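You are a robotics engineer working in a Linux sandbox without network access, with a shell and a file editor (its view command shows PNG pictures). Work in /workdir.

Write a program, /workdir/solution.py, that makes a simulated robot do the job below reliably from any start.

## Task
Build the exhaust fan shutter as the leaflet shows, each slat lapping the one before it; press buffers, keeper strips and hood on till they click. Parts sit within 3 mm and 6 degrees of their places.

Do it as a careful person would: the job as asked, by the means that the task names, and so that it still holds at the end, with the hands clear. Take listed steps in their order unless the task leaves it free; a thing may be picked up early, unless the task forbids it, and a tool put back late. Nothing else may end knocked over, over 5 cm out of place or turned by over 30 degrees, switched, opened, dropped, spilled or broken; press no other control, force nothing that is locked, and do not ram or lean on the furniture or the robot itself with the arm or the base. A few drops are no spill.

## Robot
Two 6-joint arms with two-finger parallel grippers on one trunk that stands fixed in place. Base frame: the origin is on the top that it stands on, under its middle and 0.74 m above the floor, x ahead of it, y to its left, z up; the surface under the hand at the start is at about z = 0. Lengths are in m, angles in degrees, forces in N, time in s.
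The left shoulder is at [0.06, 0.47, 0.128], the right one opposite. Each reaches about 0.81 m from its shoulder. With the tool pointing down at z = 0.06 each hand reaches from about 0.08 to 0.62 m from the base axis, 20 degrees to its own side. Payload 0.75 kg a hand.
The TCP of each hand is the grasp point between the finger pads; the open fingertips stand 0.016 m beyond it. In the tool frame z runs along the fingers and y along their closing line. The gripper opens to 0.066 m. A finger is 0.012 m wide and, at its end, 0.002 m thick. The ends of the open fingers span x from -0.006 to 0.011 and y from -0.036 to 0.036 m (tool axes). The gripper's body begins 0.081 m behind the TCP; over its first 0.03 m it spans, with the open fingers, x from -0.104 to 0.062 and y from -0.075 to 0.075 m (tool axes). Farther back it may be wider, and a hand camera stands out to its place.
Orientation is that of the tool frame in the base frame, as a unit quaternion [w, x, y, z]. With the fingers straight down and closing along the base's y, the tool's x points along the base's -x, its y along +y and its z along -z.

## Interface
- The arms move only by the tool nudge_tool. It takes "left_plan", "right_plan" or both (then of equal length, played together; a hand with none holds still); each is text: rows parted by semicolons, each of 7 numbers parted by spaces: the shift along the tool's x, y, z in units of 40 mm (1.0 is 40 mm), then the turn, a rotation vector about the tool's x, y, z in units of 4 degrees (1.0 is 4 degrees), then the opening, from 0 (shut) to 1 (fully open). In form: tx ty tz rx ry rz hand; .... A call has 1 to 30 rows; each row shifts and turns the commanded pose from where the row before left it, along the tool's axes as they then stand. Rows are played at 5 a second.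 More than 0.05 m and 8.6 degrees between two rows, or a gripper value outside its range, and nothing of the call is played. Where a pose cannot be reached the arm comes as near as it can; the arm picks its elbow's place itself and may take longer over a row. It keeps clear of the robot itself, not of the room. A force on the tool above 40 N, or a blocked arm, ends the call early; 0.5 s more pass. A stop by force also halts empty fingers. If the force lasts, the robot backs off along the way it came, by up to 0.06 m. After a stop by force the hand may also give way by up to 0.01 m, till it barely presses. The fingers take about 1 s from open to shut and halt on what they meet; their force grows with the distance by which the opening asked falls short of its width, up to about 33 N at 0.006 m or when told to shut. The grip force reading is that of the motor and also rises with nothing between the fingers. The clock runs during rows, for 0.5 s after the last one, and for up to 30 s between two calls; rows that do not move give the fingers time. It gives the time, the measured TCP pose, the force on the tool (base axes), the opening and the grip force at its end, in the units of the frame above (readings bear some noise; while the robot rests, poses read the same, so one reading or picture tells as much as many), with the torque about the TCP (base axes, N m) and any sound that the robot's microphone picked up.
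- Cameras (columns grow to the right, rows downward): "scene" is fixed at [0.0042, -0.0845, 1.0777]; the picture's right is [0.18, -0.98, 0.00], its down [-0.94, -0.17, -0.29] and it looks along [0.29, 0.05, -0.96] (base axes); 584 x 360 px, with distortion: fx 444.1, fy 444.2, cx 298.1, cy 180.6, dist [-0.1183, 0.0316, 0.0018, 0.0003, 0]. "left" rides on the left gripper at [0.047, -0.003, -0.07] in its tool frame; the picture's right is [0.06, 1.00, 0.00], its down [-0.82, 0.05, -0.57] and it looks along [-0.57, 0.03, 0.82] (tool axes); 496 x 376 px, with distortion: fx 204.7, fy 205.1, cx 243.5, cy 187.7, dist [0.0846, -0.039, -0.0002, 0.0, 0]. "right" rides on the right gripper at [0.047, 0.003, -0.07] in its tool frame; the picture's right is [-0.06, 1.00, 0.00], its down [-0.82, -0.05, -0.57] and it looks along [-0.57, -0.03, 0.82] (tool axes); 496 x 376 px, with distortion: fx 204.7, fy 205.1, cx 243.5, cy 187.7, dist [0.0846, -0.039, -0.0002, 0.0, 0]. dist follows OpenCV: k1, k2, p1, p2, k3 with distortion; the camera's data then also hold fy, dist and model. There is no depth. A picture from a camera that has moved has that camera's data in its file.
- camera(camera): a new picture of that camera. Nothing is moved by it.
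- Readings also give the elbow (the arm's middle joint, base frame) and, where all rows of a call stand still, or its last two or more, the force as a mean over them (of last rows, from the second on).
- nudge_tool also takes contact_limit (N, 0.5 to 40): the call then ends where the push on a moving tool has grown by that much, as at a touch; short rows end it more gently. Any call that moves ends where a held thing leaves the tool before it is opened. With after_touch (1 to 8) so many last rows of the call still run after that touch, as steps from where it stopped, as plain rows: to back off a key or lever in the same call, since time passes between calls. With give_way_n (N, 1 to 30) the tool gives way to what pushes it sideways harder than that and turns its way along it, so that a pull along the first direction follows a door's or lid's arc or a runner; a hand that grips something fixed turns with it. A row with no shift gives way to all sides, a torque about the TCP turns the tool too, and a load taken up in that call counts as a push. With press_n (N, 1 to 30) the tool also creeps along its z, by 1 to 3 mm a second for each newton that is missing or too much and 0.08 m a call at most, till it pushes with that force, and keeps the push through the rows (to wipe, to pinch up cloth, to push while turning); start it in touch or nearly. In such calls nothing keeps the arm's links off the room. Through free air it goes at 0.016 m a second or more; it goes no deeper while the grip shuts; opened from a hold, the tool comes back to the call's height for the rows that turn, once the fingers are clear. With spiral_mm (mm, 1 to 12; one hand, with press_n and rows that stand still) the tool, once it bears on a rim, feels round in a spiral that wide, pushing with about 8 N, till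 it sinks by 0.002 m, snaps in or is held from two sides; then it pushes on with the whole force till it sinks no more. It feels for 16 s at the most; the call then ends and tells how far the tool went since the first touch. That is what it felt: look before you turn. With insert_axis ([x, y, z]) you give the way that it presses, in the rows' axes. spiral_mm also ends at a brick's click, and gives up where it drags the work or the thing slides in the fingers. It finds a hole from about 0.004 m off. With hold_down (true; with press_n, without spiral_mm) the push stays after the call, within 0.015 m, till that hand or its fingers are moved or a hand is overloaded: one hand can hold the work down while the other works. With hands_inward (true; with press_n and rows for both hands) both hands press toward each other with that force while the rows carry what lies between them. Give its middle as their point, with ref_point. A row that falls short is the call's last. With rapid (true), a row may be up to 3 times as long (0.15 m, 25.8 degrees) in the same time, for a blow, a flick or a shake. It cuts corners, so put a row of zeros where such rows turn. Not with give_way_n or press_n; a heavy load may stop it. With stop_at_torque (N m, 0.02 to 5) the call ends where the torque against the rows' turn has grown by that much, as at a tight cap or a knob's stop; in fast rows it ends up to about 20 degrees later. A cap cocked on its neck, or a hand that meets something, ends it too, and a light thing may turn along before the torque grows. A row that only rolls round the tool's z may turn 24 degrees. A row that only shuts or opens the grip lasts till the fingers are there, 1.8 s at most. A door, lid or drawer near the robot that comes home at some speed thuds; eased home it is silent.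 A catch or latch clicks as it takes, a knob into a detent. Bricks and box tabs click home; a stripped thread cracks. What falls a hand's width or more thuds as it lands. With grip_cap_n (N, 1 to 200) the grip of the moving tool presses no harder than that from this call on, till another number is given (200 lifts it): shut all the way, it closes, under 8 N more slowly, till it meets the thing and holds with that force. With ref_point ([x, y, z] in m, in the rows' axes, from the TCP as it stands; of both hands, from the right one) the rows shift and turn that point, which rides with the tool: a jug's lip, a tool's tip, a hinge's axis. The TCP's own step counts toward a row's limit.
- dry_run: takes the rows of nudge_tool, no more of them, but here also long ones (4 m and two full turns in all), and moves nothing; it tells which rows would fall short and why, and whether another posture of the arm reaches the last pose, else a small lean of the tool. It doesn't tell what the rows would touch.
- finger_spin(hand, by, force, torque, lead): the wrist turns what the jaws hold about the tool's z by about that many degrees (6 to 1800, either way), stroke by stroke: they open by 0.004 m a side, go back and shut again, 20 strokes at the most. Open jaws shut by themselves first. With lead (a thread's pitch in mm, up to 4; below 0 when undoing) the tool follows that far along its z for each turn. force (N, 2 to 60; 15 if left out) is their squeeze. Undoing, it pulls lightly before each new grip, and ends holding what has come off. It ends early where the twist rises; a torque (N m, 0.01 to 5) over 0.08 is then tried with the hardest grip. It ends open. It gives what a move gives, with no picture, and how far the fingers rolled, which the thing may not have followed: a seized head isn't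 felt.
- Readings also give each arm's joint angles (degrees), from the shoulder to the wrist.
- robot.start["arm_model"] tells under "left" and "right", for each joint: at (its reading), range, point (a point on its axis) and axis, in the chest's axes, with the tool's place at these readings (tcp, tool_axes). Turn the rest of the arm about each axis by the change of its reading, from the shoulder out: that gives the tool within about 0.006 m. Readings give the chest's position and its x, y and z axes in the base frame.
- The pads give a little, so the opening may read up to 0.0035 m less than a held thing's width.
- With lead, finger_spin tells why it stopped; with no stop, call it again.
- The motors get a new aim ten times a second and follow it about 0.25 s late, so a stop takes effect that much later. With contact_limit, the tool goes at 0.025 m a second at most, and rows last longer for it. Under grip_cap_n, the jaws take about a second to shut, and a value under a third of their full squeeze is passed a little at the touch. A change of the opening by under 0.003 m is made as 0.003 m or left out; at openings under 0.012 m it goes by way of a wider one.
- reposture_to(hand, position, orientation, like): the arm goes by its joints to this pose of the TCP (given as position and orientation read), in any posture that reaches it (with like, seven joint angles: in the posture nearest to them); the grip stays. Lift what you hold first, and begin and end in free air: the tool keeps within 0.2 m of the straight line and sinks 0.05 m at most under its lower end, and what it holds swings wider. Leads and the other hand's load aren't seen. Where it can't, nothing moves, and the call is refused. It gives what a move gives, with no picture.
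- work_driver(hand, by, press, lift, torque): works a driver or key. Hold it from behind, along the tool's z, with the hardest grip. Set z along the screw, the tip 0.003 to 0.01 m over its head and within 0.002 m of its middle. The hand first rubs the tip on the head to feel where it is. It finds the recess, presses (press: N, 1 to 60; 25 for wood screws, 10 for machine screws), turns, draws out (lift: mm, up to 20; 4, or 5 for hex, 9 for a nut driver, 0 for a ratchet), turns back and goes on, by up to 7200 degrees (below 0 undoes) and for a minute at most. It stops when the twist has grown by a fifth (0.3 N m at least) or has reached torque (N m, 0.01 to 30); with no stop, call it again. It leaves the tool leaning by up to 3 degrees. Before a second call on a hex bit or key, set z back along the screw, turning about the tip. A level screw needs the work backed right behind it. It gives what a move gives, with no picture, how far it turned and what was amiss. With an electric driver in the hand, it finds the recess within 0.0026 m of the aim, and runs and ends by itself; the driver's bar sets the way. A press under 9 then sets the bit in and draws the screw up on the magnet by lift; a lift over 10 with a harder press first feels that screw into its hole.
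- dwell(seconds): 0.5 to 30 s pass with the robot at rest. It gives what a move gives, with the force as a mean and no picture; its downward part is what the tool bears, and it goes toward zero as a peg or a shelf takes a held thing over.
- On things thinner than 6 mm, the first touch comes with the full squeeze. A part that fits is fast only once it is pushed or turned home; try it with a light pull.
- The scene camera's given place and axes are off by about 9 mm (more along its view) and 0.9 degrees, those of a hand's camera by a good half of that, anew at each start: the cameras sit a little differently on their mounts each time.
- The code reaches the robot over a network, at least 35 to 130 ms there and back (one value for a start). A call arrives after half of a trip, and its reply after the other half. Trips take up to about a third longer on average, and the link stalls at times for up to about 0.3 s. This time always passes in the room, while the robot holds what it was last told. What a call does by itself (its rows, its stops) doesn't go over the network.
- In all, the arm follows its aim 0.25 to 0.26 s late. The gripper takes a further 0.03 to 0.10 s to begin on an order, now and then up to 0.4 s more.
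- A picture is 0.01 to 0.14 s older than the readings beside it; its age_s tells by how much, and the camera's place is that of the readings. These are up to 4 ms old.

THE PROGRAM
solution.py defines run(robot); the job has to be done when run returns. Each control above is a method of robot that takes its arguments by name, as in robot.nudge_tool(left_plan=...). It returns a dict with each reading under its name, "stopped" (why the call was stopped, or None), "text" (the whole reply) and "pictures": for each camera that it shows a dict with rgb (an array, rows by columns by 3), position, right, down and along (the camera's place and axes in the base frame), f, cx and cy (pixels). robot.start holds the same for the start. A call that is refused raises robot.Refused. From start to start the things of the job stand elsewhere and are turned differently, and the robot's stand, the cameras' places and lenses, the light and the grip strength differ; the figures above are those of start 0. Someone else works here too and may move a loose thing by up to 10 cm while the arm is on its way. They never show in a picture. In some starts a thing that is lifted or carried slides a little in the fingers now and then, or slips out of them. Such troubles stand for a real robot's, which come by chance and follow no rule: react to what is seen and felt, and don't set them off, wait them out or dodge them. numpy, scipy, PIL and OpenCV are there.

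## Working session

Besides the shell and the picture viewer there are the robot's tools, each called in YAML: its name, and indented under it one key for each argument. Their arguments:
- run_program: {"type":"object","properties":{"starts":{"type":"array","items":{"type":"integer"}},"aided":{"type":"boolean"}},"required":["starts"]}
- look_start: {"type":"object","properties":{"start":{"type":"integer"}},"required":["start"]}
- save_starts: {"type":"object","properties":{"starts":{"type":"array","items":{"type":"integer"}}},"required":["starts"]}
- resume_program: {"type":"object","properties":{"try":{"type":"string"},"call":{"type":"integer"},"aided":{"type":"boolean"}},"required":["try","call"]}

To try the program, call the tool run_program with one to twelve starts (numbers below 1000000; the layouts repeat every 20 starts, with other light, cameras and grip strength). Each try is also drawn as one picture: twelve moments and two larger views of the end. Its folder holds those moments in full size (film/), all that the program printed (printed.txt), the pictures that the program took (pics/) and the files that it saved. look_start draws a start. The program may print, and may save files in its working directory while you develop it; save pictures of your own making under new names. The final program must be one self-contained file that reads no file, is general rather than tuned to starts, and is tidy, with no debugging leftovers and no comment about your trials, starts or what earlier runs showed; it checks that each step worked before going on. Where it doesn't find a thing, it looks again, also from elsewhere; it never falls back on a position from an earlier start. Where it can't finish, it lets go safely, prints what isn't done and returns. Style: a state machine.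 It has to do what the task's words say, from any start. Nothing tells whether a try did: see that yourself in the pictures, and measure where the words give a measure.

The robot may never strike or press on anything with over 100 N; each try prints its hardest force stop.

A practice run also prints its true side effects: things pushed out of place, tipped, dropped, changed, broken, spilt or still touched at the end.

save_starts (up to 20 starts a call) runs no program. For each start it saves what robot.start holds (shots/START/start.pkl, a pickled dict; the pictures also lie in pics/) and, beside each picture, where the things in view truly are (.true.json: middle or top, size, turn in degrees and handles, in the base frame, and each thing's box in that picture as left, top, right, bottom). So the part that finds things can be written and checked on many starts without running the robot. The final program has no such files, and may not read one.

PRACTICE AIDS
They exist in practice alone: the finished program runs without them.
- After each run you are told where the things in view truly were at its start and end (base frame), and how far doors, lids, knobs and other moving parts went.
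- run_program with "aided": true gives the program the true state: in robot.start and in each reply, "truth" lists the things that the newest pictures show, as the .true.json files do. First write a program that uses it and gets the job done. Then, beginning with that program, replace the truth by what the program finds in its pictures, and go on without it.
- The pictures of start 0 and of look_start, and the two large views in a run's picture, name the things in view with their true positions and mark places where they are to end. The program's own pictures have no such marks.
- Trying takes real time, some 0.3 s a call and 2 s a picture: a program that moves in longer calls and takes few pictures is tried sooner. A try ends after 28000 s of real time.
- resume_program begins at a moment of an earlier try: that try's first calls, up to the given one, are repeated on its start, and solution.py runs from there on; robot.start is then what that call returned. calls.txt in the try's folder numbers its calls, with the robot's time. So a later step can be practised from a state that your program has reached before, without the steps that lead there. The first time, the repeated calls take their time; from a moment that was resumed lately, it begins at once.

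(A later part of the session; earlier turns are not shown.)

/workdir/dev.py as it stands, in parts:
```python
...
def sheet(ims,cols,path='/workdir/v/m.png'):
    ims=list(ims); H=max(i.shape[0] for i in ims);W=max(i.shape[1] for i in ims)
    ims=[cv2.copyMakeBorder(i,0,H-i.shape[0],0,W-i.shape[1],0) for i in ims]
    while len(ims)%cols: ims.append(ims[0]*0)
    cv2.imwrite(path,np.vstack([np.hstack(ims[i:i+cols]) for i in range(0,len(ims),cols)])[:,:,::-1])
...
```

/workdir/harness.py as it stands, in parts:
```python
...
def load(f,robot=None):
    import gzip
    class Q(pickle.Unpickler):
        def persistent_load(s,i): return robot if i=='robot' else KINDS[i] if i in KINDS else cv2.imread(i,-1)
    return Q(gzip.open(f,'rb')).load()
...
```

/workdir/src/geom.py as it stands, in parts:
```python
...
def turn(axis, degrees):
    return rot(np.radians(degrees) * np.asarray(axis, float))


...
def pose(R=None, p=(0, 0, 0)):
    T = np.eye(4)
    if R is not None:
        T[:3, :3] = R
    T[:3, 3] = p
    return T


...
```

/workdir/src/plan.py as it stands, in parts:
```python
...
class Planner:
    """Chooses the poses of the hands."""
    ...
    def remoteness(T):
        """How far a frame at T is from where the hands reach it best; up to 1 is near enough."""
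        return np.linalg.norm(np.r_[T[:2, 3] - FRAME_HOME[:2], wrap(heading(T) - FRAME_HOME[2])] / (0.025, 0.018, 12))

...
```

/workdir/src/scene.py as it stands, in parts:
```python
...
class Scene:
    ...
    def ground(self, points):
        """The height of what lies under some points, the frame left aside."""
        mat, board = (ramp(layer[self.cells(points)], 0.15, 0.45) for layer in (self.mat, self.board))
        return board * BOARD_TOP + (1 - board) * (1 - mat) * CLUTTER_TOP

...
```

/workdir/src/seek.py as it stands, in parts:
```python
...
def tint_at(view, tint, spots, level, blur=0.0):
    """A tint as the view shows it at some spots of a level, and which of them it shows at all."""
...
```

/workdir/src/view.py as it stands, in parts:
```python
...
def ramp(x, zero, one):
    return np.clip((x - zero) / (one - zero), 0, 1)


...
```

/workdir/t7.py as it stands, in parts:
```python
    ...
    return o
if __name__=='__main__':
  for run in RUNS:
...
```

```bash
cd /workdir; cat src/job.py harness.py
```

```text
from src.plan import *

REST = np.array([0.24, 0.34, 0.17])
SURVEY = np.array([(0.19, 0.1, 0.25), (0.33, 0.1, 0.25), (0.42, 0.29, 0.25), (0.28, 0.29, 0.25), (0.15, 0.29, 0.25)])
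PRESS_LIMIT = 31
SETBACKS_PER_PART = 8


class Job:
    """The state machine. Each state does one step, checks it, and returns the next state."""

    def __init__(self, robot):
        self.hands = [Hand(robot, side) for side in ("left", "right")]
        self.world = World(self.hands)
        self.scene = Scene(self.world)
        self.plan = Planner(self.scene, self.hands)
        self.hand = None  # the hand at work; the other one rests
        self.step, self.kind = 0, FRAME  # how many seats are filled, and what is being handled
        self.part, self.held, self.target = None, None, None  # its place, its pose in the tool, its seat in the frame
        self.views, self.visited, self.hint = [], [], None
        self.surveys = self.setbacks = self.set_downs = self.clicks = 0

    def run(self, state="begin"):
        while state != "done":
            note("STATE", state, self)  #DEV
            try:
                state = getattr(self, state)()
            except Trouble as trouble:
                print(f"{self.kind.name}, {state}: {trouble}")
                self.setbacks += 1
                state = "done" if state == "give_up" else "recover" if self.setbacks <= SETBACKS_PER_PART else "give_up"

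    # ---- moving and looking

    def other(self, hand):
        return self.hands[1 - self.hands.index(hand)]

    def travel(self, hand, T):
        load = apply(self.held, self.kind.corners) if hand is self.hand and self.held is not None else np.zeros((0, 3))
        try:
            hand.follow(self.plan.route(hand, T, load))
        except Trouble:
            self.plan.failed.append(T)
            raise

    def rest(self, hand):
        self.travel(hand, pose(DOWN, REST * hand.mirror))

    def use(self, hand):
        if self.hand not in (hand, None):
            self.rest(self.hand)
        self.hand = hand

    def look_at(self, hand, corners, azimuth, dip=22):
        self.use(hand)
        hand.opening = FULL_OPENING
        self.travel(hand, self.plan.vantage(hand, corners, azimuth, dip))
        view = hand.look()
        self.scene.chart(view)
        return view

    def goals(self):
        """The poses, each with a cost, to which the thing in hand is to go."""
        if self.kind is FRAME:
            return self.plan.frame_sites()
        return [(0, self.scene.frame.T @ SEATS[self.step].release @ twin) for twin in self.kind.twins]

    def remember(self, P):
        """Notes that the part is likely to be found at about P."""
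        point = apply(P, self.kind.middle)
        self.hint = SimpleNamespace(kind=self.kind, score=1, point=np.r_[point[:2], 0.012], yaw=heading(P))

    # ---- finding

    def begin(self):
        for hand in self.hands:
            self.rest(hand)
        return "survey"

    def survey(self):
        self.views, self.visited = [], []
        swing = turn(Z, (0, 50, -50)[self.surveys % 3])
        self.surveys += 1
        for hand in self.hands:
            self.use(hand)
            hand.opening = FULL_OPENING
            for point in SURVEY:
                T = pose(swing @ DOWN, point * hand.mirror)
                if self.plan.effort(hand, T, FULL_OPENING) < 3:
                    self.travel(hand, T)
                    self.views.append(hand.look())
        self.scene.chart_anew(self.views)
        return "find"

    def leads(self):
        found = [lead for view in self.views for lead in leads(view, self.kind) if self.scene.is_loose(lead)]
        spent = [point for tint, point in self.visited if tint == self.kind.shape.tint]
        kept = []
        for lead in sorted(found, key=lambda lead: -lead.score):
            if all(np.linalg.norm(lead.point[:2] - point[:2]) > 0.022 for point in spent + [other.point for other in kept]):
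                kept.append(lead)
        note("  leads", [(round(float(lead.score), 2), lead.point[:2].round(3).tolist()) for lead in kept[:5]])  #DEV
        return kept[:3]

    def find(self):
        hints, self.hint = [self.hint] * bool(self.hint), None
        for lead in hints + self.leads():
            self.part = self.examine(lead)
            self.visited.append((self.kind.shape.tint, lead.point))
            if self.part:
                self.visited.append((self.kind.shape.tint, self.part.T[:3, 3]))
                return "calibrate" if self.kind is FRAME else "pick"
        self.views = []
        raise Trouble("not found")

    def examine(self, lead):
        """Looks at a lead from two or three sides. Returns the place of the part, if it is one."""
        kind, sights = lead.kind, []
        hand = min(self.hands, key=lambda hand: np.linalg.norm(lead.point - hand.shoulder))
        along = wrap(2 * lead.yaw) / 2
        for azimuth in (along - 90 * np.sign(along + 0.1), along, along + 50, along - 50):
            outline = apply(pose(turn(Z, lead.yaw), lead.point), (kind.corners - kind.middle) * (1, 1, 0.5) + 0.012 * np.sign(kind.corners - kind.middle))
            view = self.look_at(hand, outline, azimuth)
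            near = [other for other in leads(view, kind, lead.point) if self.scene.is_loose(other)]
            if near:
                seen = min(near, key=lambda other: np.linalg.norm(other.point - lead.point) - 0.1 * other.score)
                if not sights or np.linalg.norm(seen.point - lead.point) > 0.025:
                    sights, yaw = [], seen.yaw
                lead = seen
            elif self.scene.over_frame(lead.point, 0.03) and kind is not FRAME:
                yaw = lead.yaw
            else:
                return None
            blockers = [] if kind is FRAME else self.scene.blockers(view)
            fits = [try_rest(self.world, view, kind, lead.point, turn(Z, yaw) @ R, blockers) for R, _ in kind.rests]
            sights.append((view, blockers, fits, np.array([merit(view, kind, fit) for fit in fits])))
            scores = np.mean([sight[3] for sight in sights], 0) - [odd for _, odd in kind.rests]
            best = scores.argmax()
            note("  examine", kind.name, lead.score, yaw, (sights[-1][3] * 100).round(), view, kind, fits[best])  #DEV
            if len(sights) > 1 and (scores[best] > 0.8 or scores[best] < 0.55) or len(sights) > 2:
                break
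        if scores[best] < 0.62:
            return None
        sights.sort(key=lambda sight: -sight[3][best])
        T, R = sights[0][0].camera @ sights[0][2][best].T, turn(Z, yaw) @ kind.rests[best][0]
        flat = np.linalg.svd((T[:3, :3] @ R.T)[:2, :2])
        place = resting(kind, block_diag(flat[0] @ flat[2], 1) @ R, apply(T, kind.middle), 5)
        self.world.add(sights[0][0], place, sights[0][2][best])
        for view, blockers, _, _ in sights[1:]:
            self.scene.sight(view, kind, place, blockers, 0.74)
        return self.find_hole(hand, place) if kind is BUFFER else place

    def find_hole(self, hand, place):
        """Tells a buffer's hollow end from its closed one. Returns its place with z toward the closed end."""
        hollow = {}
        for end in (1, -1):
            outward = end * place.T[:3, 2]
            if outward[2] > -0.7 and all(abs(depth) < 9 for depth in hollow.values()):
                azimuth = np.degrees(np.arctan2(-outward[1], -outward[0])) if outward[2] < 0.7 else heading(hand.T) + 180
                view = self.look_at(hand, apply(place.T, 2 * BUFFER.corners - BUFFER.middle), azimuth, 50 if outward[2] < 0.7 else 15)
                self.scene.sight(view, BUFFER, place, self.scene.blockers(view))
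                hollow[end] = hollowness(view, self.world.expect(view, place)[0], end)
        note("  hollow", hollow, view)  #DEV
        if hollow[1] > hollow.get(-1, 0.25):
            return resting(BUFFER, place.T[:3, :3] @ turn(X, 180), apply(place.T, BUFFER.middle), 1)
        return place

    def calibrate(self):
        """Both hands look at the frame from several sides, which tells each arm's errors."""
        self.scene.frame, views = self.part, []
        for hand in (self.hand, self.other(self.hand)):
            for azimuth in (0, -80, 80, -150):
                views.append(self.look_at(hand, apply(self.scene.frame.T, FRAME.corners * (0.8, 0.8, 1)), azimuth * hand.mirror[1]))
                if not self.scene.sight_frame(views[-1]):
                    self.remember(self.scene.frame.T)
                    raise Trouble("the frame is not where it was")
        self.scene.chart_anew(self.views + views)
        self.part = self.scene.frame
        if self.plan.remoteness(self.part.T) > 1 and self.set_downs < 3:
            site = self.plan.frame_sites()[0][1]
            if self.plan.remoteness(self.part.T) > self.plan.remoteness(site) + 0.7:
                return "pick"
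        return "next_part"

    def next_part(self):
        self.step, self.setbacks, self.set_downs, self.plan.failed = len(self.scene.seated), 0, 0, []
        if self.step == len(SEATS):
            self.rest(self.hand)
            return "done"
        self.kind = SEATS[self.step].kind
        return "find"

    # ---- handling

    def close_on(self, hand, width):
        hand.grip(0)
        note("  grip", hand.width * 1e3, width * 1e3)  #DEV
        if not width - 7 * MM < hand.width < width + 3 * MM:
            raise Trouble("the fingers did not close on it as they should")

    def see_held(self, view, guesses, doubt):
        """Finds from a view how the part sits in the fingers."""
        hand, kind = self.hand, self.kind
        if hand.width < 4 * MM:
            raise Trouble("it has left the fingers")
        for scale in (1, 3):
            cov = both(hand.mount[:3, :3].T) @ doubt @ both(hand.mount[:3, :3]) * scale ** 2
            fit = max((view.fit(kind.shape, inv(hand.mount) @ guess, cov) for guess in guesses), key=worth)
            note("  held", view, kind, fit, inv(hand.mount) @ guesses[0])  #DEV
            if worth(fit) > 0.72 or scale > 1 and worth(fit) > 0.6:
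                self.held = hand.mount @ fit.T
                return
        raise Trouble("it does not sit in the fingers as it should")

    def pick(self):
        kind, part = self.kind, self.part
        self.remember(part.T)
        hand, grasp, spare = self.plan.pick(kind, part.T, self.goals())
        self.use(hand)
        hand.opening = FULL_OPENING
        T, width = grasp.at(part.T)
        depth = np.ptp(kind.corners @ part.T[2, :3])
        self.travel(hand, raised(T, depth + 0.022))
        view = hand.look()
        if not self.scene.sight(view, kind, part, [] if kind is FRAME else self.scene.blockers(view), 0.6):
            raise Trouble("it is not where it was")
        T, width = grasp.at(part.T)
        self.plan.failed.append(T)
        hand.opening = min(width + spare, FULL_OPENING)
        hand.move(raised(T, depth + 2 * MM), step=0.012)
        hand.settle(raised(T, depth + 2 * MM), FINGERTIPS, (1, 2), 3)
        short = hand.lower(T, FINGERTIPS, 1, 4 * MM)
        if short > (8 if kind is FRAME else 3) * MM:
            raise Trouble("something is in the fingers' way")
        if short > 0.7 * MM:
            hand.move(raised(hand.T, 0.6 * MM), free=False)
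        lying = inv(hand.T) @ part.T
        lying[1, 3] = (inv(T) @ part.T)[1, 3]
        self.close_on(hand, width)
        self.held = squared(kind, lying)
        hand.move(raised(hand.T, 0.055), step=0.012)
        self.see_held(hand.look(), [self.held, lying], spread(1.5, 2, 3, 2) if kind is not FRAME else spread(3, 6, 3, 2))
        self.plan.failed.pop()
        return "route"

    def route(self):
        cost, self.target = self.plan.delivery(self.hand, self.held, self.hand.width, self.goals())
        detour = self.plan.detour(self.kind, self.held)
        note("  route", cost, detour)  #DEV
        if cost > detour:
            self.target = None
            return "hand_over" if self.kind is not BUFFER and slant(self.held) > 60 else "set_down"
        if self.kind is FRAME:
            return "set_down"
        self.target = inv(self.scene.frame.T) @ self.target
        return "insert"

    def let_go(self, spare):
        hand = self.hand
        self.remember(hand.T @ self.held)
        hand.push(np.zeros(3), 2)
        hand.grip(hand.width + PAD_GIVE + spare)
        self.held = None
        hand.move(hand.T @ pose(p=-0.03 * Z), step=0.008)

    def set_down(self):
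        hand, kind = self.hand, self.kind
        self.set_downs += 1
        if self.set_downs > 5:
            return "give_up"
        if kind is FRAME:
            site = self.scene.frame.T if self.target is None else self.target
            T = site @ inv(squared(kind, self.held))
            self.scene.frame = None
        else:
            helper = hand if tilt(DOWN @ self.held[:3, :3]) > 40 or self.setbacks else self.other(hand)
            T = self.plan.parking(hand, kind, self.held, hand.width, helper)
        self.travel(hand, raised(T, 0.03))
        hand.move(raised(T, 0.012), step=0.008)
        hand.lower(raised(T, -5 * MM), FINGERTIPS, 2, 2.5 * MM)
        hand.move(raised(hand.T, 0.6 * MM), free=False)
        self.let_go(0.008)
        return "find"

    def hand_over(self):
        giver, taker, kind = self.hand, self.other(self.hand), self.kind
        P, G = self.plan.meeting(giver, self.held, taker, kind, self.goals())
        self.travel(giver, P @ inv(self.held))
        self.see_held(giver.look(), [self.held], spread(1, 1, 1.5, 1.5))
        part = Place(giver.T @ self.held, spread(3, 3, 1.5, 1.5))
        width = np.ptp(kind.handles[0].section[:, 1])
        taker.opening = FULL_OPENING
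        self.travel(taker, part.T @ G @ pose(p=-0.09 * Z))
        taker.move(part.T @ G @ pose(p=-0.05 * Z), step=0.015)
        view = taker.look()
        reach = giver.width / 2 / MM + 16
        if not self.scene.sight(view, kind, part, [(Shape([box(-16, 18, -reach, reach, -60, 17, "")]), inv(view.camera) @ giver.T)], 0.55):
            raise Trouble("the other hand does not see it")
        taker.opening = width + 0.016
        taker.move(part.T @ G, step=0.008)
        taker.settle(part.T @ G, FINGERTIPS, (1, 1), 4)
        held = inv(taker.T) @ part.T
        self.close_on(taker, width)
        self.hand, self.held = taker, held
        giver.grip(giver.width + 0.014)
        giver.move(giver.T @ pose(p=-0.07 * Z), step=0.015)
        self.rest(giver)
        self.see_held(taker.look(), [self.held], spread(2, 2, 3, 3))
        return "route"

    # ---- building

    def see_both(self, doubt):
        """One picture tells how the part sits in the fingers and where the frame is. Returns how far its ends are off the seat."""
        view = self.hand.look()
        self.see_held(view, [self.held], doubt)
        if not self.scene.sight_frame(view, [(self.kind.shape, inv(self.hand.mount) @ self.held)]):
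            raise Trouble("the frame is not where it was")
        off = apply(inv(self.scene.frame.T) @ self.hand.T @ self.held, self.kind.ends) - apply(self.target, self.kind.ends)
        note("  off", (off * 1e3).round(1).tolist())  #DEV
        return off

    def over_seat(self, height, shift=(0, 0)):
        return self.scene.frame.T @ pose(p=np.r_[shift, height]) @ self.target @ inv(self.held)

    def insert(self):
        hand, kind = self.hand, self.kind
        steady, loose = spread(1, 1, 1, 1), spread(1.5, 1.5, 3, 1.5)
        self.travel(hand, self.over_seat(kind.entry + 0.03, (0, -0.03 * (kind is HOOD))))
        self.see_both(loose)
        for shift in np.array([(0, 0), (0, 0), (0.7, 0.7), (-0.7, -0.7), (0.7, -0.7), (-0.7, 0.7)]) * MM:
            hand.move(self.over_seat(kind.entry + 3 * MM, shift), step=0.008)
            for _ in range(3):
                hand.settle(self.over_seat(kind.entry + 2.5 * MM, shift), apply(self.held, kind.ends), (0.4, 1))
                if np.abs(self.see_both(steady)[:, :2] - shift).max() < 0.6 * MM:
                    break
            hand.lower(self.over_seat(0, shift), apply(self.held, kind.ends), 0.5, 3 * MM if kind is SCREEN else 2 * MM)
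            self.scene.touch_frame()
            if self.see_both(loose)[:, 2].max() < (kind.entry - 2.5 * MM if len(kind.pegs) else 3 * MM):
                return "release"
            hand.move(raised(hand.T, kind.entry), step=0.004)
        raise Trouble("it does not go in")

    def press(self, clicks):
        """Bears down harder and harder, until so many clicks have been heard in all."""
        hand, force = self.hand, 10
        for _ in range(7):
            before = hand.clicks
            hand.push(-force * Z)
            self.clicks += hand.clicks - before
            note("      press", force, hand.force, hand.T[:3, 3] * 1e3, [l for l in hand.reply["text"].splitlines() if "heard" in l])  #DEV
            if self.clicks >= clicks or hand.force[2] > PRESS_LIMIT - 3:
                break
            force += min(7, PRESS_LIMIT - hand.force[2])

    def release(self):
        self.clicks = 0
        if len(self.kind.pegs):
            self.press(1)
        self.let_go(3.5 * MM)
        return "check"

    def see_seated(self):
        """Looks at the part on its seat. Returns its pose in the frame's axes, or None."""
        kind, seat = self.kind, SEATS[self.step]
        T = seat.T @ inv(seat.release) @ self.target
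        self.scene.touch_frame()
        for azimuth in (0, 90):
            outline = apply(self.scene.frame.T @ T, kind.corners + 0.015 * np.sign(kind.corners - kind.middle))
            view = self.look_at(self.hand, outline, heading(self.hand.T) + 180 + azimuth)
            if self.scene.sight_frame(view, [(kind.shape, inv(view.camera) @ self.scene.frame.T @ T)]):
                frame = self.world.expect(view, self.scene.frame)[0]
                axes = both(view.camera[:3, :3].T)
                fit = view.fit(kind.shape, frame @ T, axes @ spread(1.5, 2, 2, 1) @ axes.T, [(self.scene.assembly, frame)])
                note("  seated", view, kind, fit, frame @ T)  #DEV
                if worth(fit) > 0.6:
                    return inv(frame) @ fit.T, T
        return None, T

    def check(self):
        kind = self.kind
        found, T = self.see_seated()
        if found is None:
            raise Trouble("it is not on its seat")
        off = apply(found, kind.ends) - apply(T, kind.ends)
        note("  check", (off * 1e3).round(1).tolist(), angle(found[:3, 2], T[:3, 2]), self.clicks)  #DEV
        if np.abs(off[:, :2]).max() > 3 * MM or off[:, 2].max() > (kind.entry - 1.5 * MM if len(kind.pegs) else 2.5 * MM):
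            raise Trouble("it is not on its seat")
        if self.clicks < len(kind.pegs):
            self.part = Place(self.scene.frame.T @ found, spread(1, 1, 1, 1))
            return "press_home"
        self.scene.add_seated(kind, T)
        self.hint = None
        return "next_part"

    def press_home(self):
        """Presses the part over each of its pegs with the shut fingertips."""
        hand, kind = self.hand, self.kind
        for peg in sorted(apply(self.part.T, kind.pegs), key=lambda peg: -peg[2]):
            if self.clicks < len(kind.pegs):
                T = self.plan.poke(hand, peg, heading(self.part.T))
                hand.opening = 0
                self.travel(hand, raised(T, 0.012))
                hand.settle(raised(T, 5 * MM), FINGERTIPS, (0.7, 2), 4)
                hand.lower(raised(T, -2 * MM), FINGERTIPS, 0.7)
                self.press(self.clicks + 1)
                hand.move(raised(hand.T, 0.015), step=0.006, free=False)
        self.set_downs += 1
        if self.set_downs > 2:
            self.clicks = len(kind.pegs)
        return "check"

    # ---- setbacks

    def recover(self):
        hand = self.hand or self.hands[0]
        hand.move(raised(hand.T, 1 * MM), free=False)
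        if self.held is not None:
            self.remember(hand.T @ self.held)
            if hand.width > 4 * MM:
                hand.move(raised(hand.T, max(0.005, 0.09 - hand.T[2, 3])), step=0.012)
                self.target = None
                return "set_down"
            self.held = None
        if hand.opening < hand.width + 2 * MM:
            hand.grip(hand.width + 0.006)
        hand.move(raised(hand.T, max(0.005, 0.09 - hand.T[2, 3])), step=0.012)
        return "find" if self.views else "survey"

    def give_up(self):
        print("Not done: " + ", ".join(seat.kind.name for seat in SEATS[len(self.scene.seated):]))
        hand = self.hand or self.hands[0]
        if self.held is not None:
            hand.lower(raised(hand.T, -hand.T[2, 3]), FINGERTIPS, 2, 4 * MM)
            self.let_go(0.008)
        self.rest(hand)
        return "done"


def run(robot):
    Job(robot).run()
"""Dev harness: logs, overlays and checkpoints for the Job."""
import sys,os,pickle,time,hashlib,io,traceback
sys.path.insert(0,'/workdir')
from src.job import *
import src.job as J
from dev import draw,U
np.set_printoptions(linewidth=200,suppress=True,precision=2)
KINDS=dict(FRAME=FRAME,SCREEN=SCREEN,BUFFER=BUFFER,SLAT=SLAT,KEEPER=KEEPER,HOOD=HOOD)
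os.makedirs('/workdir/store',exist_ok=True)
class Tap:
    def __init__(s,robot,n=0): s.r=robot; s.start=robot.start; s.Refused=robot.Refused; s.n=n; s.truth=robot.start.get('truth'); s.t=robot.start.get('t')
    def __getattr__(s,name):
        def f(**k):
            s.n+=1; out=getattr(s.r,name)(**k); s.truth=out.get('truth') or s.truth; s.t=out.get('t',s.t)
            odd=[l for l in out['text'].split('\n') if l and not l.startswith(('left','right','t:','chest','camera'))]
            if (odd or out.get('stopped')) and name!='camera': say('    !',out.get('stopped'),' | '.join(odd)[:400])
            return out
        return f
def revive(cls,d,gain):
    v=cls.__new__(cls); v.__dict__.update(d); v.maps={}; v.image=cv2.GaussianBlur((v.rgb*gain).astype(np.float32),(0,0),0.6); return v
class P(pickle.Pickler):
    def persistent_id(s,o):
        if isinstance(o,Tap): return 'robot'
        if isinstance(o,Kind): return [k for k in KINDS if KINDS[k] is o][0]
        if isinstance(o,np.ndarray) and o.dtype==np.uint8 and o.size>50000:
            f='/workdir/store/'+hashlib.md5(o.tobytes()).hexdigest()+'.png'
            if not os.path.exists(f): cv2.imwrite(f,o)
            return f
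    def reducer_override(s,o):
        if isinstance(o,View): return revive,(View,{k:v for k,v in o.__dict__.items() if k not in('image','maps')},o.stance.body.gain)
        return NotImplemented
def dump(o,f):
    import gzip
    with gzip.open(f,'wb',1) as g: P(g).dump(o)
def load(f,robot=None):
    import gzip
    class Q(pickle.Unpickler):
        def persistent_load(s,i): return robot if i=='robot' else KINDS[i] if i in KINDS else cv2.imread(i,-1)
    return Q(gzip.open(f,'rb')).load()
S=SimpleNamespace(tap=None,log=None,k=0,stop=None,t0=time.time())
class Stop(BaseException): pass
def say(*w):
    line=' '.join('%.3g'%x if isinstance(x,(float,np.floating)) else str(x).replace('\n','') for x in w)
    print(S.tap.n if S.tap else '',line,file=S.log or sys.stdout,flush=True)
def out(*w):
    w=list(w)
    if w[0]=='STATE':
        job=w[2]; say('STATE',w[1],job.kind.name,job.step,'t=%s real=%d'%(S.tap.t,time.time()-S.t0))
        dump((job,w[1]),'ck/%04d_%s.pkl'%(S.tap.n,w[1]))
        if S.stop and S.stop(job,w[1]): raise Stop
        return
    vs=[i for i,x in enumerate(w) if isinstance(x,View)]
    if vs:
        i=vs[0]; v=w[i]; rest=w[i+1:]; w=w[:i]; items=[]
        if rest:
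            kind,fit=rest[:2]
            if fit is None: w.append('no fit')
            else:
                w.append('W%.2f m%.2f w%.2f c%.2f s%.1f n%d'%(worth(fit),fit.match,fit.weakest,fit.colour,fit.strain,fit.count)); items=[(kind.shape,fit.T)]
                if len(rest)>2: w.append(np.round(both(v.camera[:3,:3])@gap(fit.T,rest[2])*U,1))
        if S.tap:
            S.k+=1; cv2.imwrite('dbg/%04d_%d_%s.jpg'%(S.tap.n,S.k,w[0].strip()),draw(v,items,2)[:,:,::-1])
            dump((v,rest),'dbg/%04d_%d_%s.pkl'%(S.tap.n,S.k,w[0].strip()))
    say(*w)
note.out=out
def go(robot,resume=None,stop=None,tweak=None):
    for d in('ck','dbg'): os.makedirs(d,exist_ok=True)
    S.log=open('detail.txt','w'); S.stop=stop; S.t0=time.time()
    S.tap=Tap(robot,int(os.path.basename(resume)[:4]) if resume else 0)
    J.print=lambda *w:(print(S.tap.n,*w),say('PRINT',*w))
    job,state=load('/workdir/runs/'+resume,S.tap) if resume else (Job(S.tap),'begin')
    if tweak: state=tweak(job,state) or state
    try: job.run(state)
    except Stop: pass
    except Exception: traceback.print_exc(limit=-3,file=sys.stdout); say(traceback.format_exc())
    print('end: seated',len(job.scene.seated),'calls',S.tap.n,'t',S.tap.t,'real',int(time.time()-S.t0))
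```

View /workdir/start0/pics/000_scene.png

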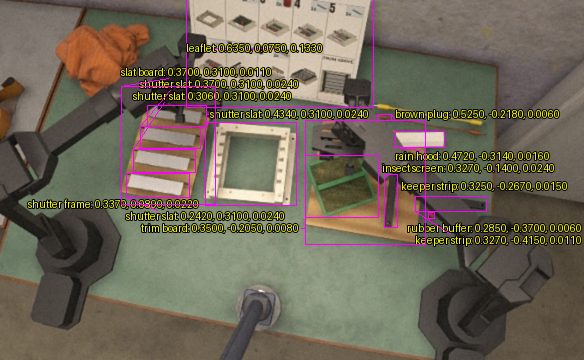

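```bash
cd /workdir; ls runs/019_start0 runs/019_start0/film; ls runs/019_start0/dbg | head -40; cat dev.py
```

```text
runs/019_start0:
calls.txt
ck
dbg
detail.txt
film
film.png
pics
printed.txt
solution.py

runs/019_start0/film:
00_0s.png
01_24s.png
02_68s.png
03_96s.png
04_122s.png
05_186s.png
06_243s.png
07_346s.png
08_431s.png
09_540s.png
10_743s.png
11_824s.png
0026_1_examine.jpg
0026_1_examine.pkl
0028_2_examine.jpg
0028_2_examine.pkl
0028_3_sight.jpg
0028_3_sight.pkl
0030_4_sight.jpg
0030_4_sight.pkl
0032_5_sight.jpg
0032_5_sight.pkl
0034_6_sight.jpg
0034_6_sight.pkl
0036_7_sight.jpg
0036_7_sight.pkl
0039_8_sight.jpg
0039_8_sight.pkl
0041_9_sight.jpg
0041_9_sight.pkl
0043_10_sight.jpg
0043_10_sight.pkl
0045_11_sight.jpg
0045_11_sight.pkl
0049_12_sight.jpg
0049_12_sight.pkl
0063_13_held.jpg
0063_13_held.pkl
0078_14_examine.jpg
0078_14_examine.pkl
0080_15_examine.jpg
0080_15_examine.pkl
0080_16_sight.jpg
0080_16_sight.pkl
0082_17_sight.jpg
0082_17_sight.pkl
0084_18_sight.jpg
0084_18_sight.pkl
0086_19_sight.jpg
0086_19_sight.pkl
0089_20_sight.jpg
0089_20_sight.pkl
import pickle,sys,time
sys.path.insert(0,'/workdir')
from src.hand import *
U=np.r_[[1e3]*3,[57.3]*3]
np.set_printoptions(linewidth=200,suppress=True,precision=1)
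class Rec:
    def __init__(s,robot,run=None,upto=0):
        s.old=pickle.load(open('/workdir/runs/'+run+'/log.pkl','rb'))[:upto+1] if run else []
        s.r=robot; s.start=s.old[0][2] if run else robot.start; s.Refused=robot.Refused; s.log=[('start',{},s.start)]
    def __getattr__(s,n):
        def f(**k):
            i=len(s.log)
            if i<len(s.old):
                assert s.old[i][0]==n,(i,n); out=s.old[i][2]
                if i==len(s.old)-1: print('=====RESUMED',out.get('t'),s.r.start.get('t'))
            else: out=getattr(s.r,n)(**k)
            s.log.append((n,k,out)); return out
        return f
    def save(s): pickle.dump(s.log,open('log.pkl','wb'))
    def truth(s,name):
        for n,k,r in s.log[::-1]:
            t=[t for t in r.get('truth') or [] if t['name']==name]
            if t: return t
class Replay:
    class Refused(Exception): pass
    class End(BaseException): pass
    def __init__(s,run): s.log=pickle.load(open(run+'/log.pkl','rb')); s.start=s.log[0][2]; s.i=0
    def __getattr__(s,n):
        def f(**k):
            s.i+=1
            if s.i>=len(s.log) or s.log[s.i][0]!=n: raise Replay.End(s.i)
            return s.log[s.i][2]
        return f
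def draw(view,items,sc=2,gam=1):
    im=cv2.resize((255*(view.rgb/255.)**gam).astype(np.uint8),None,fx=sc,fy=sc,interpolation=cv2.INTER_CUBIC)
    for shape,T in items:
        P,a,rim=view.edges(shape,T,[o for o in items if o[1] is not T],max(0.7,5/sc))
        for (u,v),r in zip(view.project(apply(T,P)),rim):
            cv2.circle(im,(int(round(((u+.5)*sc-.5)*8)),int(round(((v+.5)*sc-.5)*8))),6,(255,0,0) if r else (0,90,255),-1,cv2.LINE_AA,3)
    return im
def sheet(ims,cols,path='/workdir/v/m.png'):
    ims=list(ims); H=max(i.shape[0] for i in ims);W=max(i.shape[1] for i in ims)
    ims=[cv2.copyMakeBorder(i,0,H-i.shape[0],0,W-i.shape[1],0) for i in ims]
    while len(ims)%cols: ims.append(ims[0]*0)
    cv2.imwrite(path,np.vstack([np.hstack(ims[i:i+cols]) for i in range(0,len(ims),cols)])[:,:,::-1])
FITS=[]
def spy():
    old=View.fit
    def fit(s,shape,T,cov,bl=()):
        f=old(s,shape,T,cov,bl); FITS.append((s,shape,T,cov,bl,f)); return f
    View.fit=fit
def replay(job,run,quiet=True):
    import io,contextlib,traceback
    spy(); r=Replay(run); r2=Rec(r)
    with contextlib.redirect_stdout(io.StringIO() if quiet else sys.stdout):
        try: job(r2)
        except Replay.End as e: print('replay ended at',e,file=sys.stderr)
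        except Exception: traceback.print_exc(limit=-1)
    return r2
```

```bash
cd /workdir; cat > sh.py <<'E'
import sys,glob,cv2,numpy as np
from dev import sheet
run=sys.argv[1]; cols=int(sys.argv[2]); sc=float(sys.argv[3])
ims=[]
for p in sys.argv[4:]:
    for f in sorted(glob.glob(f'/workdir/runs/{run}*/{p}*.jpg')+glob.glob(f'/workdir/runs/{run}*/{p}*.png')+glob.glob(f'/workdir/runs/{run}*/dbg/{p}*.jpg')):
        im=cv2.imread(f)[:,:,::-1]; im=cv2.resize(im,None,fx=sc,fy=sc,interpolation=cv2.INTER_AREA if sc<1 else cv2.INTER_CUBIC).copy()
        cv2.putText(im,f.split('/')[-1][:-4],(3,14),0,0.5,(255,255,0),1,cv2.LINE_AA); ims.append(im)
sheet(ims,cols); print(len(ims))
E
python sh.py 019 2 0.7 0039 0045 0093 0102
```

```text
4
```

View /workdir/v/m.png

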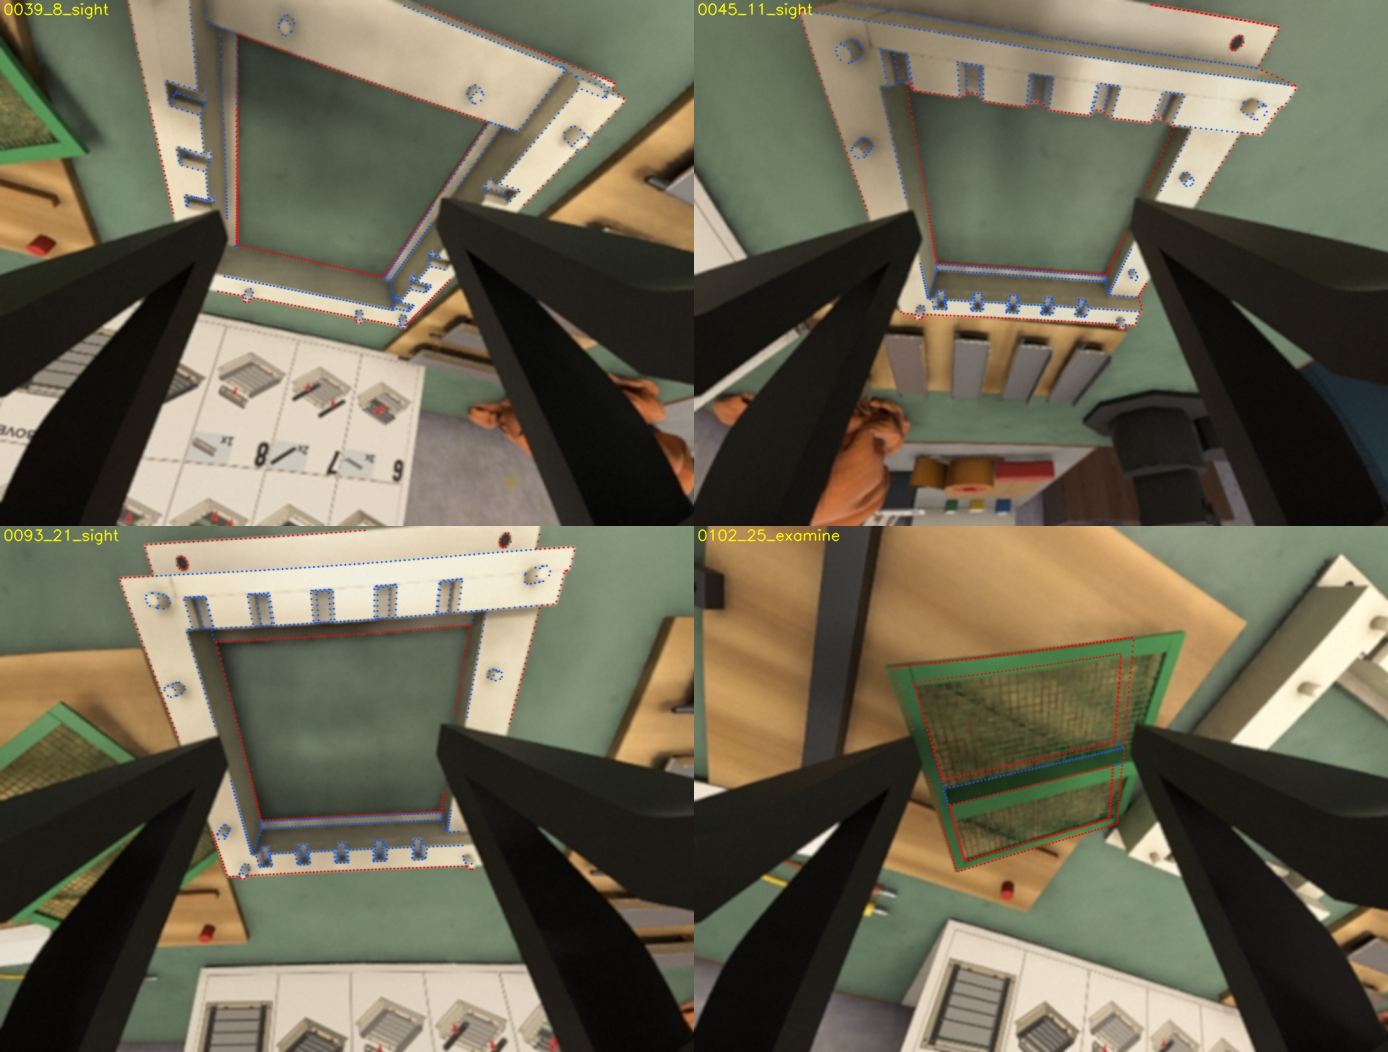

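```bash
cd /workdir; ls shots | tr '\n' ' '; cat shots/0/pics/*scene*.true.json | python -c "
import json,sys
d=json.load(sys.stdin); d=d if isinstance(d,list) else d.get('things',d)
for t in d: print({k:v for k,v in t.items() if k!='box'})" | cut -c1-260; ls runs/019_start0/ck | head -12; cat plot.py | head -50
```

```text
0 1 10 11 12 13 14 15 16 17 18 19 2 3 4 5 6 7 8 9 {'name': 'shutter frame', 'centre': [0.337, 0.089, 0.022], 'size': [0.212, 0.192, 0.043], 'yaw': -85.0, 'tilt': 0, 'foot_top_z': [0.0, 0.043]}
{'name': 'shutter slat', 'centre': [0.242, 0.31, 0.024], 'size': [0.161, 0.037, 0.014], 'yaw': -90.0, 'tilt': 0, 'foot_top_z': [0.017, 0.031]}
{'name': 'shutter slat', 'centre': [0.306, 0.31, 0.024], 'size': [0.161, 0.037, 0.014], 'yaw': -90.0, 'tilt': 0, 'foot_top_z': [0.017, 0.031]}
{'name': 'shutter slat', 'centre': [0.37, 0.31, 0.024], 'size': [0.161, 0.037, 0.014], 'yaw': -90.0, 'tilt': 0, 'foot_top_z': [0.017, 0.031]}
{'name': 'shutter slat', 'centre': [0.434, 0.31, 0.024], 'size': [0.161, 0.037, 0.014], 'yaw': -90.0, 'tilt': 0, 'foot_top_z': [0.017, 0.031]}
{'name': 'shutter slat', 'centre': [0.498, 0.31, 0.024], 'size': [0.161, 0.037, 0.014], 'yaw': -90.0, 'tilt': 0, 'foot_top_z': [0.017, 0.031]}
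{'name': 'insect screen', 'centre': [0.327, -0.14, 0.024], 'size': [0.137, 0.141, 0.016], 'yaw': -61.0, 'tilt': 0, 'foot_top_z': [0.016, 0.032]}
{'name': 'rubber buffer', 'centre': [0.462, -0.103, 0.015], 'size': [0.012, 0.012, 0.012], 'yaw': -167.0, 'tilt': 0, 'foot_top_z': [0.009, 0.021]}
{'name': 'rubber buffer', 'centre': [0.285, -0.37, 0.006], 'size': [0.012, 0.012, 0.012], 'yaw': -96.0, 'tilt': 0, 'foot_top_z': [0.0, 0.012]}
{'name': 'keeper strip', 'centre': [0.325, -0.267, 0.015], 'size': [0.018, 0.176, 0.012], 'yaw': -90.0, 'tilt': 0, 'foot_top_z': [0.009, 0.021]}
{'name': 'keeper strip', 'centre': [0.327, -0.415, 0.011], 'size': [0.018, 0.176, 0.012], 'yaw': -178.0, 'tilt': 3, 'foot_top_z': [0.0, 0.022]}
{'name': 'rain hood', 'centre': [0.472, -0.314, 0.016], 'size': [0.138, 0.018, 0.036], 'yaw': -78.0, 'tilt': 105, 'foot_top_z': [0.002, 0.029]}
{'name': 'trim board', 'centre': [0.35, -0.205, 0.008], 'size': [0.27, 0.28, 0.016], 'yaw': -90.0, 'tilt': 0, 'foot_top_z': [0.0, 0.016]}
{'name': 'slat board', 'centre': [0.37, 0.31, 0.011], 'size': [0.18, 0.32, 0.021], 'yaw': -90.0, 'tilt': 0, 'foot_top_z': [0.0, 0.021]}
{'name': 'brown plug', 'centre': [0.525, -0.218, 0.006], 'size': [0.012, 0.012, 0.054], 'yaw': 0.0, 'tilt': 90, 'foot_top_z': [0.0, 0.012]}
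{'name': 'leaflet', 'centre': [0.635, 0.075, 0.133], 'size': [0.42, 0.193, 0.265], 'yaw': -90.0, 'tilt': 0, 'foot_top_z': [0.0, 0.265]}
0000_begin.pkl
0002_survey.pkl
0023_find.pkl
0028_calibrate.pkl
0045_pick.pkl
0063_route.pkl
0063_set_down.pkl
0076_find.pkl
0080_calibrate.pkl
0100_find.pkl
0100_next_part.pkl
0112_recover.pkl
import numpy as np,cv2
def plot(series,W=1500,H=170,lim=None):
    ims=[]
    for S in series:
        im=np.full((H,W,3),255,np.uint8); ys=np.concatenate([s[1] for s in S]); xs=np.concatenate([s[0] for s in S]); lo,hi=lim or (ys.min()-1e-6,ys.max()+1e-6)
        f=lambda x,y:(int(50+(x-xs.min())/(np.ptp(xs)+1e-9)*(W-60)),int(H-8-(y-lo)/(hi-lo)*(H-16)))
        if lo<0<hi: cv2.line(im,f(xs.min(),0),f(xs.max(),0),(200,200,200))
        for x,y,c,*line in S:
            for a,b in zip(x,y): cv2.circle(im,f(a,b),3,c,-1)
            if line: cv2.polylines(im,[np.array([f(a,b) for a,b in zip(x,y)])],False,c)
        cv2.putText(im,'%.2f'%hi,(0,14),0,.45,0);cv2.putText(im,'%.2f'%lo,(0,H-4),0,.45,0); im[-1]=0; ims.append(im)
    cv2.imwrite('/workdir/v/m.png',np.vstack(ims)[:,:,::-1])
```

```bash
cd /workdir; cat > t10.py <<'E'
import harness as H
from src.job import *
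from dev import sheet
job,state=H.load('runs/019_start0/ck/0045_pick.pkl')
s=job.scene
def im(l): return cv2.resize((np.clip(l,0,1)*255).astype(np.uint8)[::-1,::-1],None,fx=1.3,fy=1.3)
g=s.ground(s.spots.reshape(-1,2)).reshape(s.mat.shape)/0.022
out=[np.dstack([im(s.board),im(s.mat),im(s.paper)]),np.dstack([im(g)]*3)]
acc=[];cnt=0
L=[]
for t in('dark','green','red'):
    a=[tint_at(v,t,s.spots,0.017) for v in job.views]
    L.append(sum(f*k for f,k in a)/(sum(k for f,k in a)+0.01))
out.append(np.dstack([im(L[2]),im(L[1]),im(L[0])]))
sheet(out,2)
E
python t10.py
```

```text
(no output)
```

View /workdir/v/m.png

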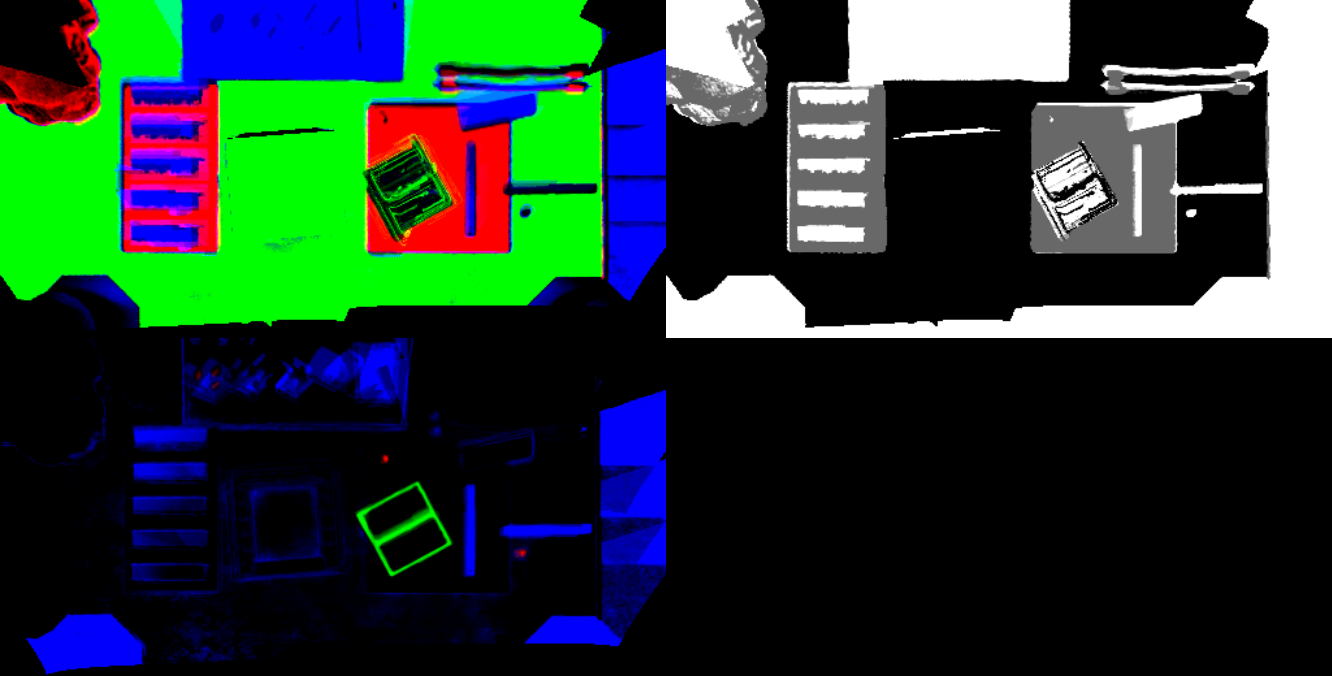

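```bash
cd /workdir; cat > t11.py <<'E'
import json,glob,numpy as np,cv2
from src.job import *
def truth(s):
    out={}
    for f in glob.glob(f'shots/{s}/pics/*.true.json'):
        d=json.load(open(f)); d=d if isinstance(d,list) else d.get('things',d)
        for t in d: out[(t['name'],tuple(t['centre']))]=t
    return list(out.values())
def outline(t,n=30):
    a,b=t['size'][0]/2,t['size'][1]/2
    c=np.array([(a,b),(-a,b),(-a,-b),(a,-b)]); p=np.linspace(c,np.roll(c,-1,0),n,axis=1).reshape(-1,2)
    return p@turn(Z,t['yaw'])[:2,:2].T+t['centre'][:2]
if __name__=='__main__':
  for s in range(20):
    T=truth(s); obs=[t for t in T if t['name'] in('slat board','trim board','insect screen','keeper strip','shutter slat','rubber buffer')]
    P=np.vstack([outline(t) for t in obs]); who=np.repeat([t['name'] for t in obs],120)
    best=[]
    for shift in itertools.product(np.arange(-30, 41, 10) * MM, np.arange(-30, 41, 5) * MM, (0, -6, 6)):
        x,y,yaw=FRAME_HOME+shift; L=(P-(x,y))@turn(Z,yaw)[:2,:2]; d=(np.abs(L)-(0.106,0.096)).max(1)
        best.append((Planner.remoteness(pose(turn(Z,yaw),(x,y,0)))+6*ramp(d.min(),0.014,0.002)+10*(d.min()<0),x,y,yaw,d.min(),who[d.argmin()]))
    f=[t for t in T if t['name']=='shutter frame'][0]
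    print(s,f['centre'][:2],f['yaw'],'->','%.1f %.3f %.3f %d clear %.3f %s'%min(best))
E
python t11.py
```

```text
0 [0.337, 0.089] -85.0 -> 0.9 0.265 0.055 186 clear 0.014 insect screen
1 [0.259, 0.019] -9.0 -> 0.3 0.275 0.040 180 clear 0.018 slat board
2 [0.271, 0.023] 96.0 -> 0.0 0.275 0.045 180 clear 0.028 slat board
3 [0.257, 0.071] 22.0 -> 0.0 0.275 0.045 180 clear 0.023 trim board
4 [0.255, 0.068] -90.0 -> 0.7 0.275 0.055 174 clear 0.015 insect screen
5 [0.347, 0.02] -100.0 -> 0.0 0.275 0.045 180 clear 0.029 slat board
6 [0.279, 0.045] -89.0 -> 0.0 0.275 0.045 180 clear 0.030 slat board
7 [0.285, 0.072] -101.0 -> 0.0 0.275 0.045 180 clear 0.019 trim board
8 [0.306, 0.036] -88.0 -> 0.0 0.275 0.045 180 clear 0.028 slat board
9 [0.333, 0.072] -160.0 -> 0.0 0.275 0.045 180 clear 0.019 trim board
10 [0.366, 0.022] -94.0 -> 0.0 0.275 0.045 180 clear 0.034 slat board
11 [0.272, 0.076] 6.0 -> 0.0 0.275 0.045 180 clear 0.019 trim board
12 [0.336, 0.028] -96.0 -> 0.0 0.275 0.045 180 clear 0.026 slat board
13 [0.368, 0.076] 73.0 -> 0.0 0.275 0.045 180 clear 0.019 trim board
14 [0.279, 0.029] -88.0 -> 0.0 0.275 0.045 180 clear 0.028 shutter slat
15 [0.331, 0.083] -91.0 -> 0.0 0.275 0.045 180 clear 0.026 trim board
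16 [0.412, 0.068] -87.0 -> 0.0 0.275 0.045 180 clear 0.019 trim board
17 [0.31, 0.062] 94.0 -> 0.0 0.275 0.045 180 clear 0.019 trim board
18 [0.365, 0.071] -7.0 -> 0.0 0.275 0.045 180 clear 0.019 trim board
19 [0.29, 0.091] 180.0 -> 0.0 0.275 0.045 180 clear 0.019 trim board
```

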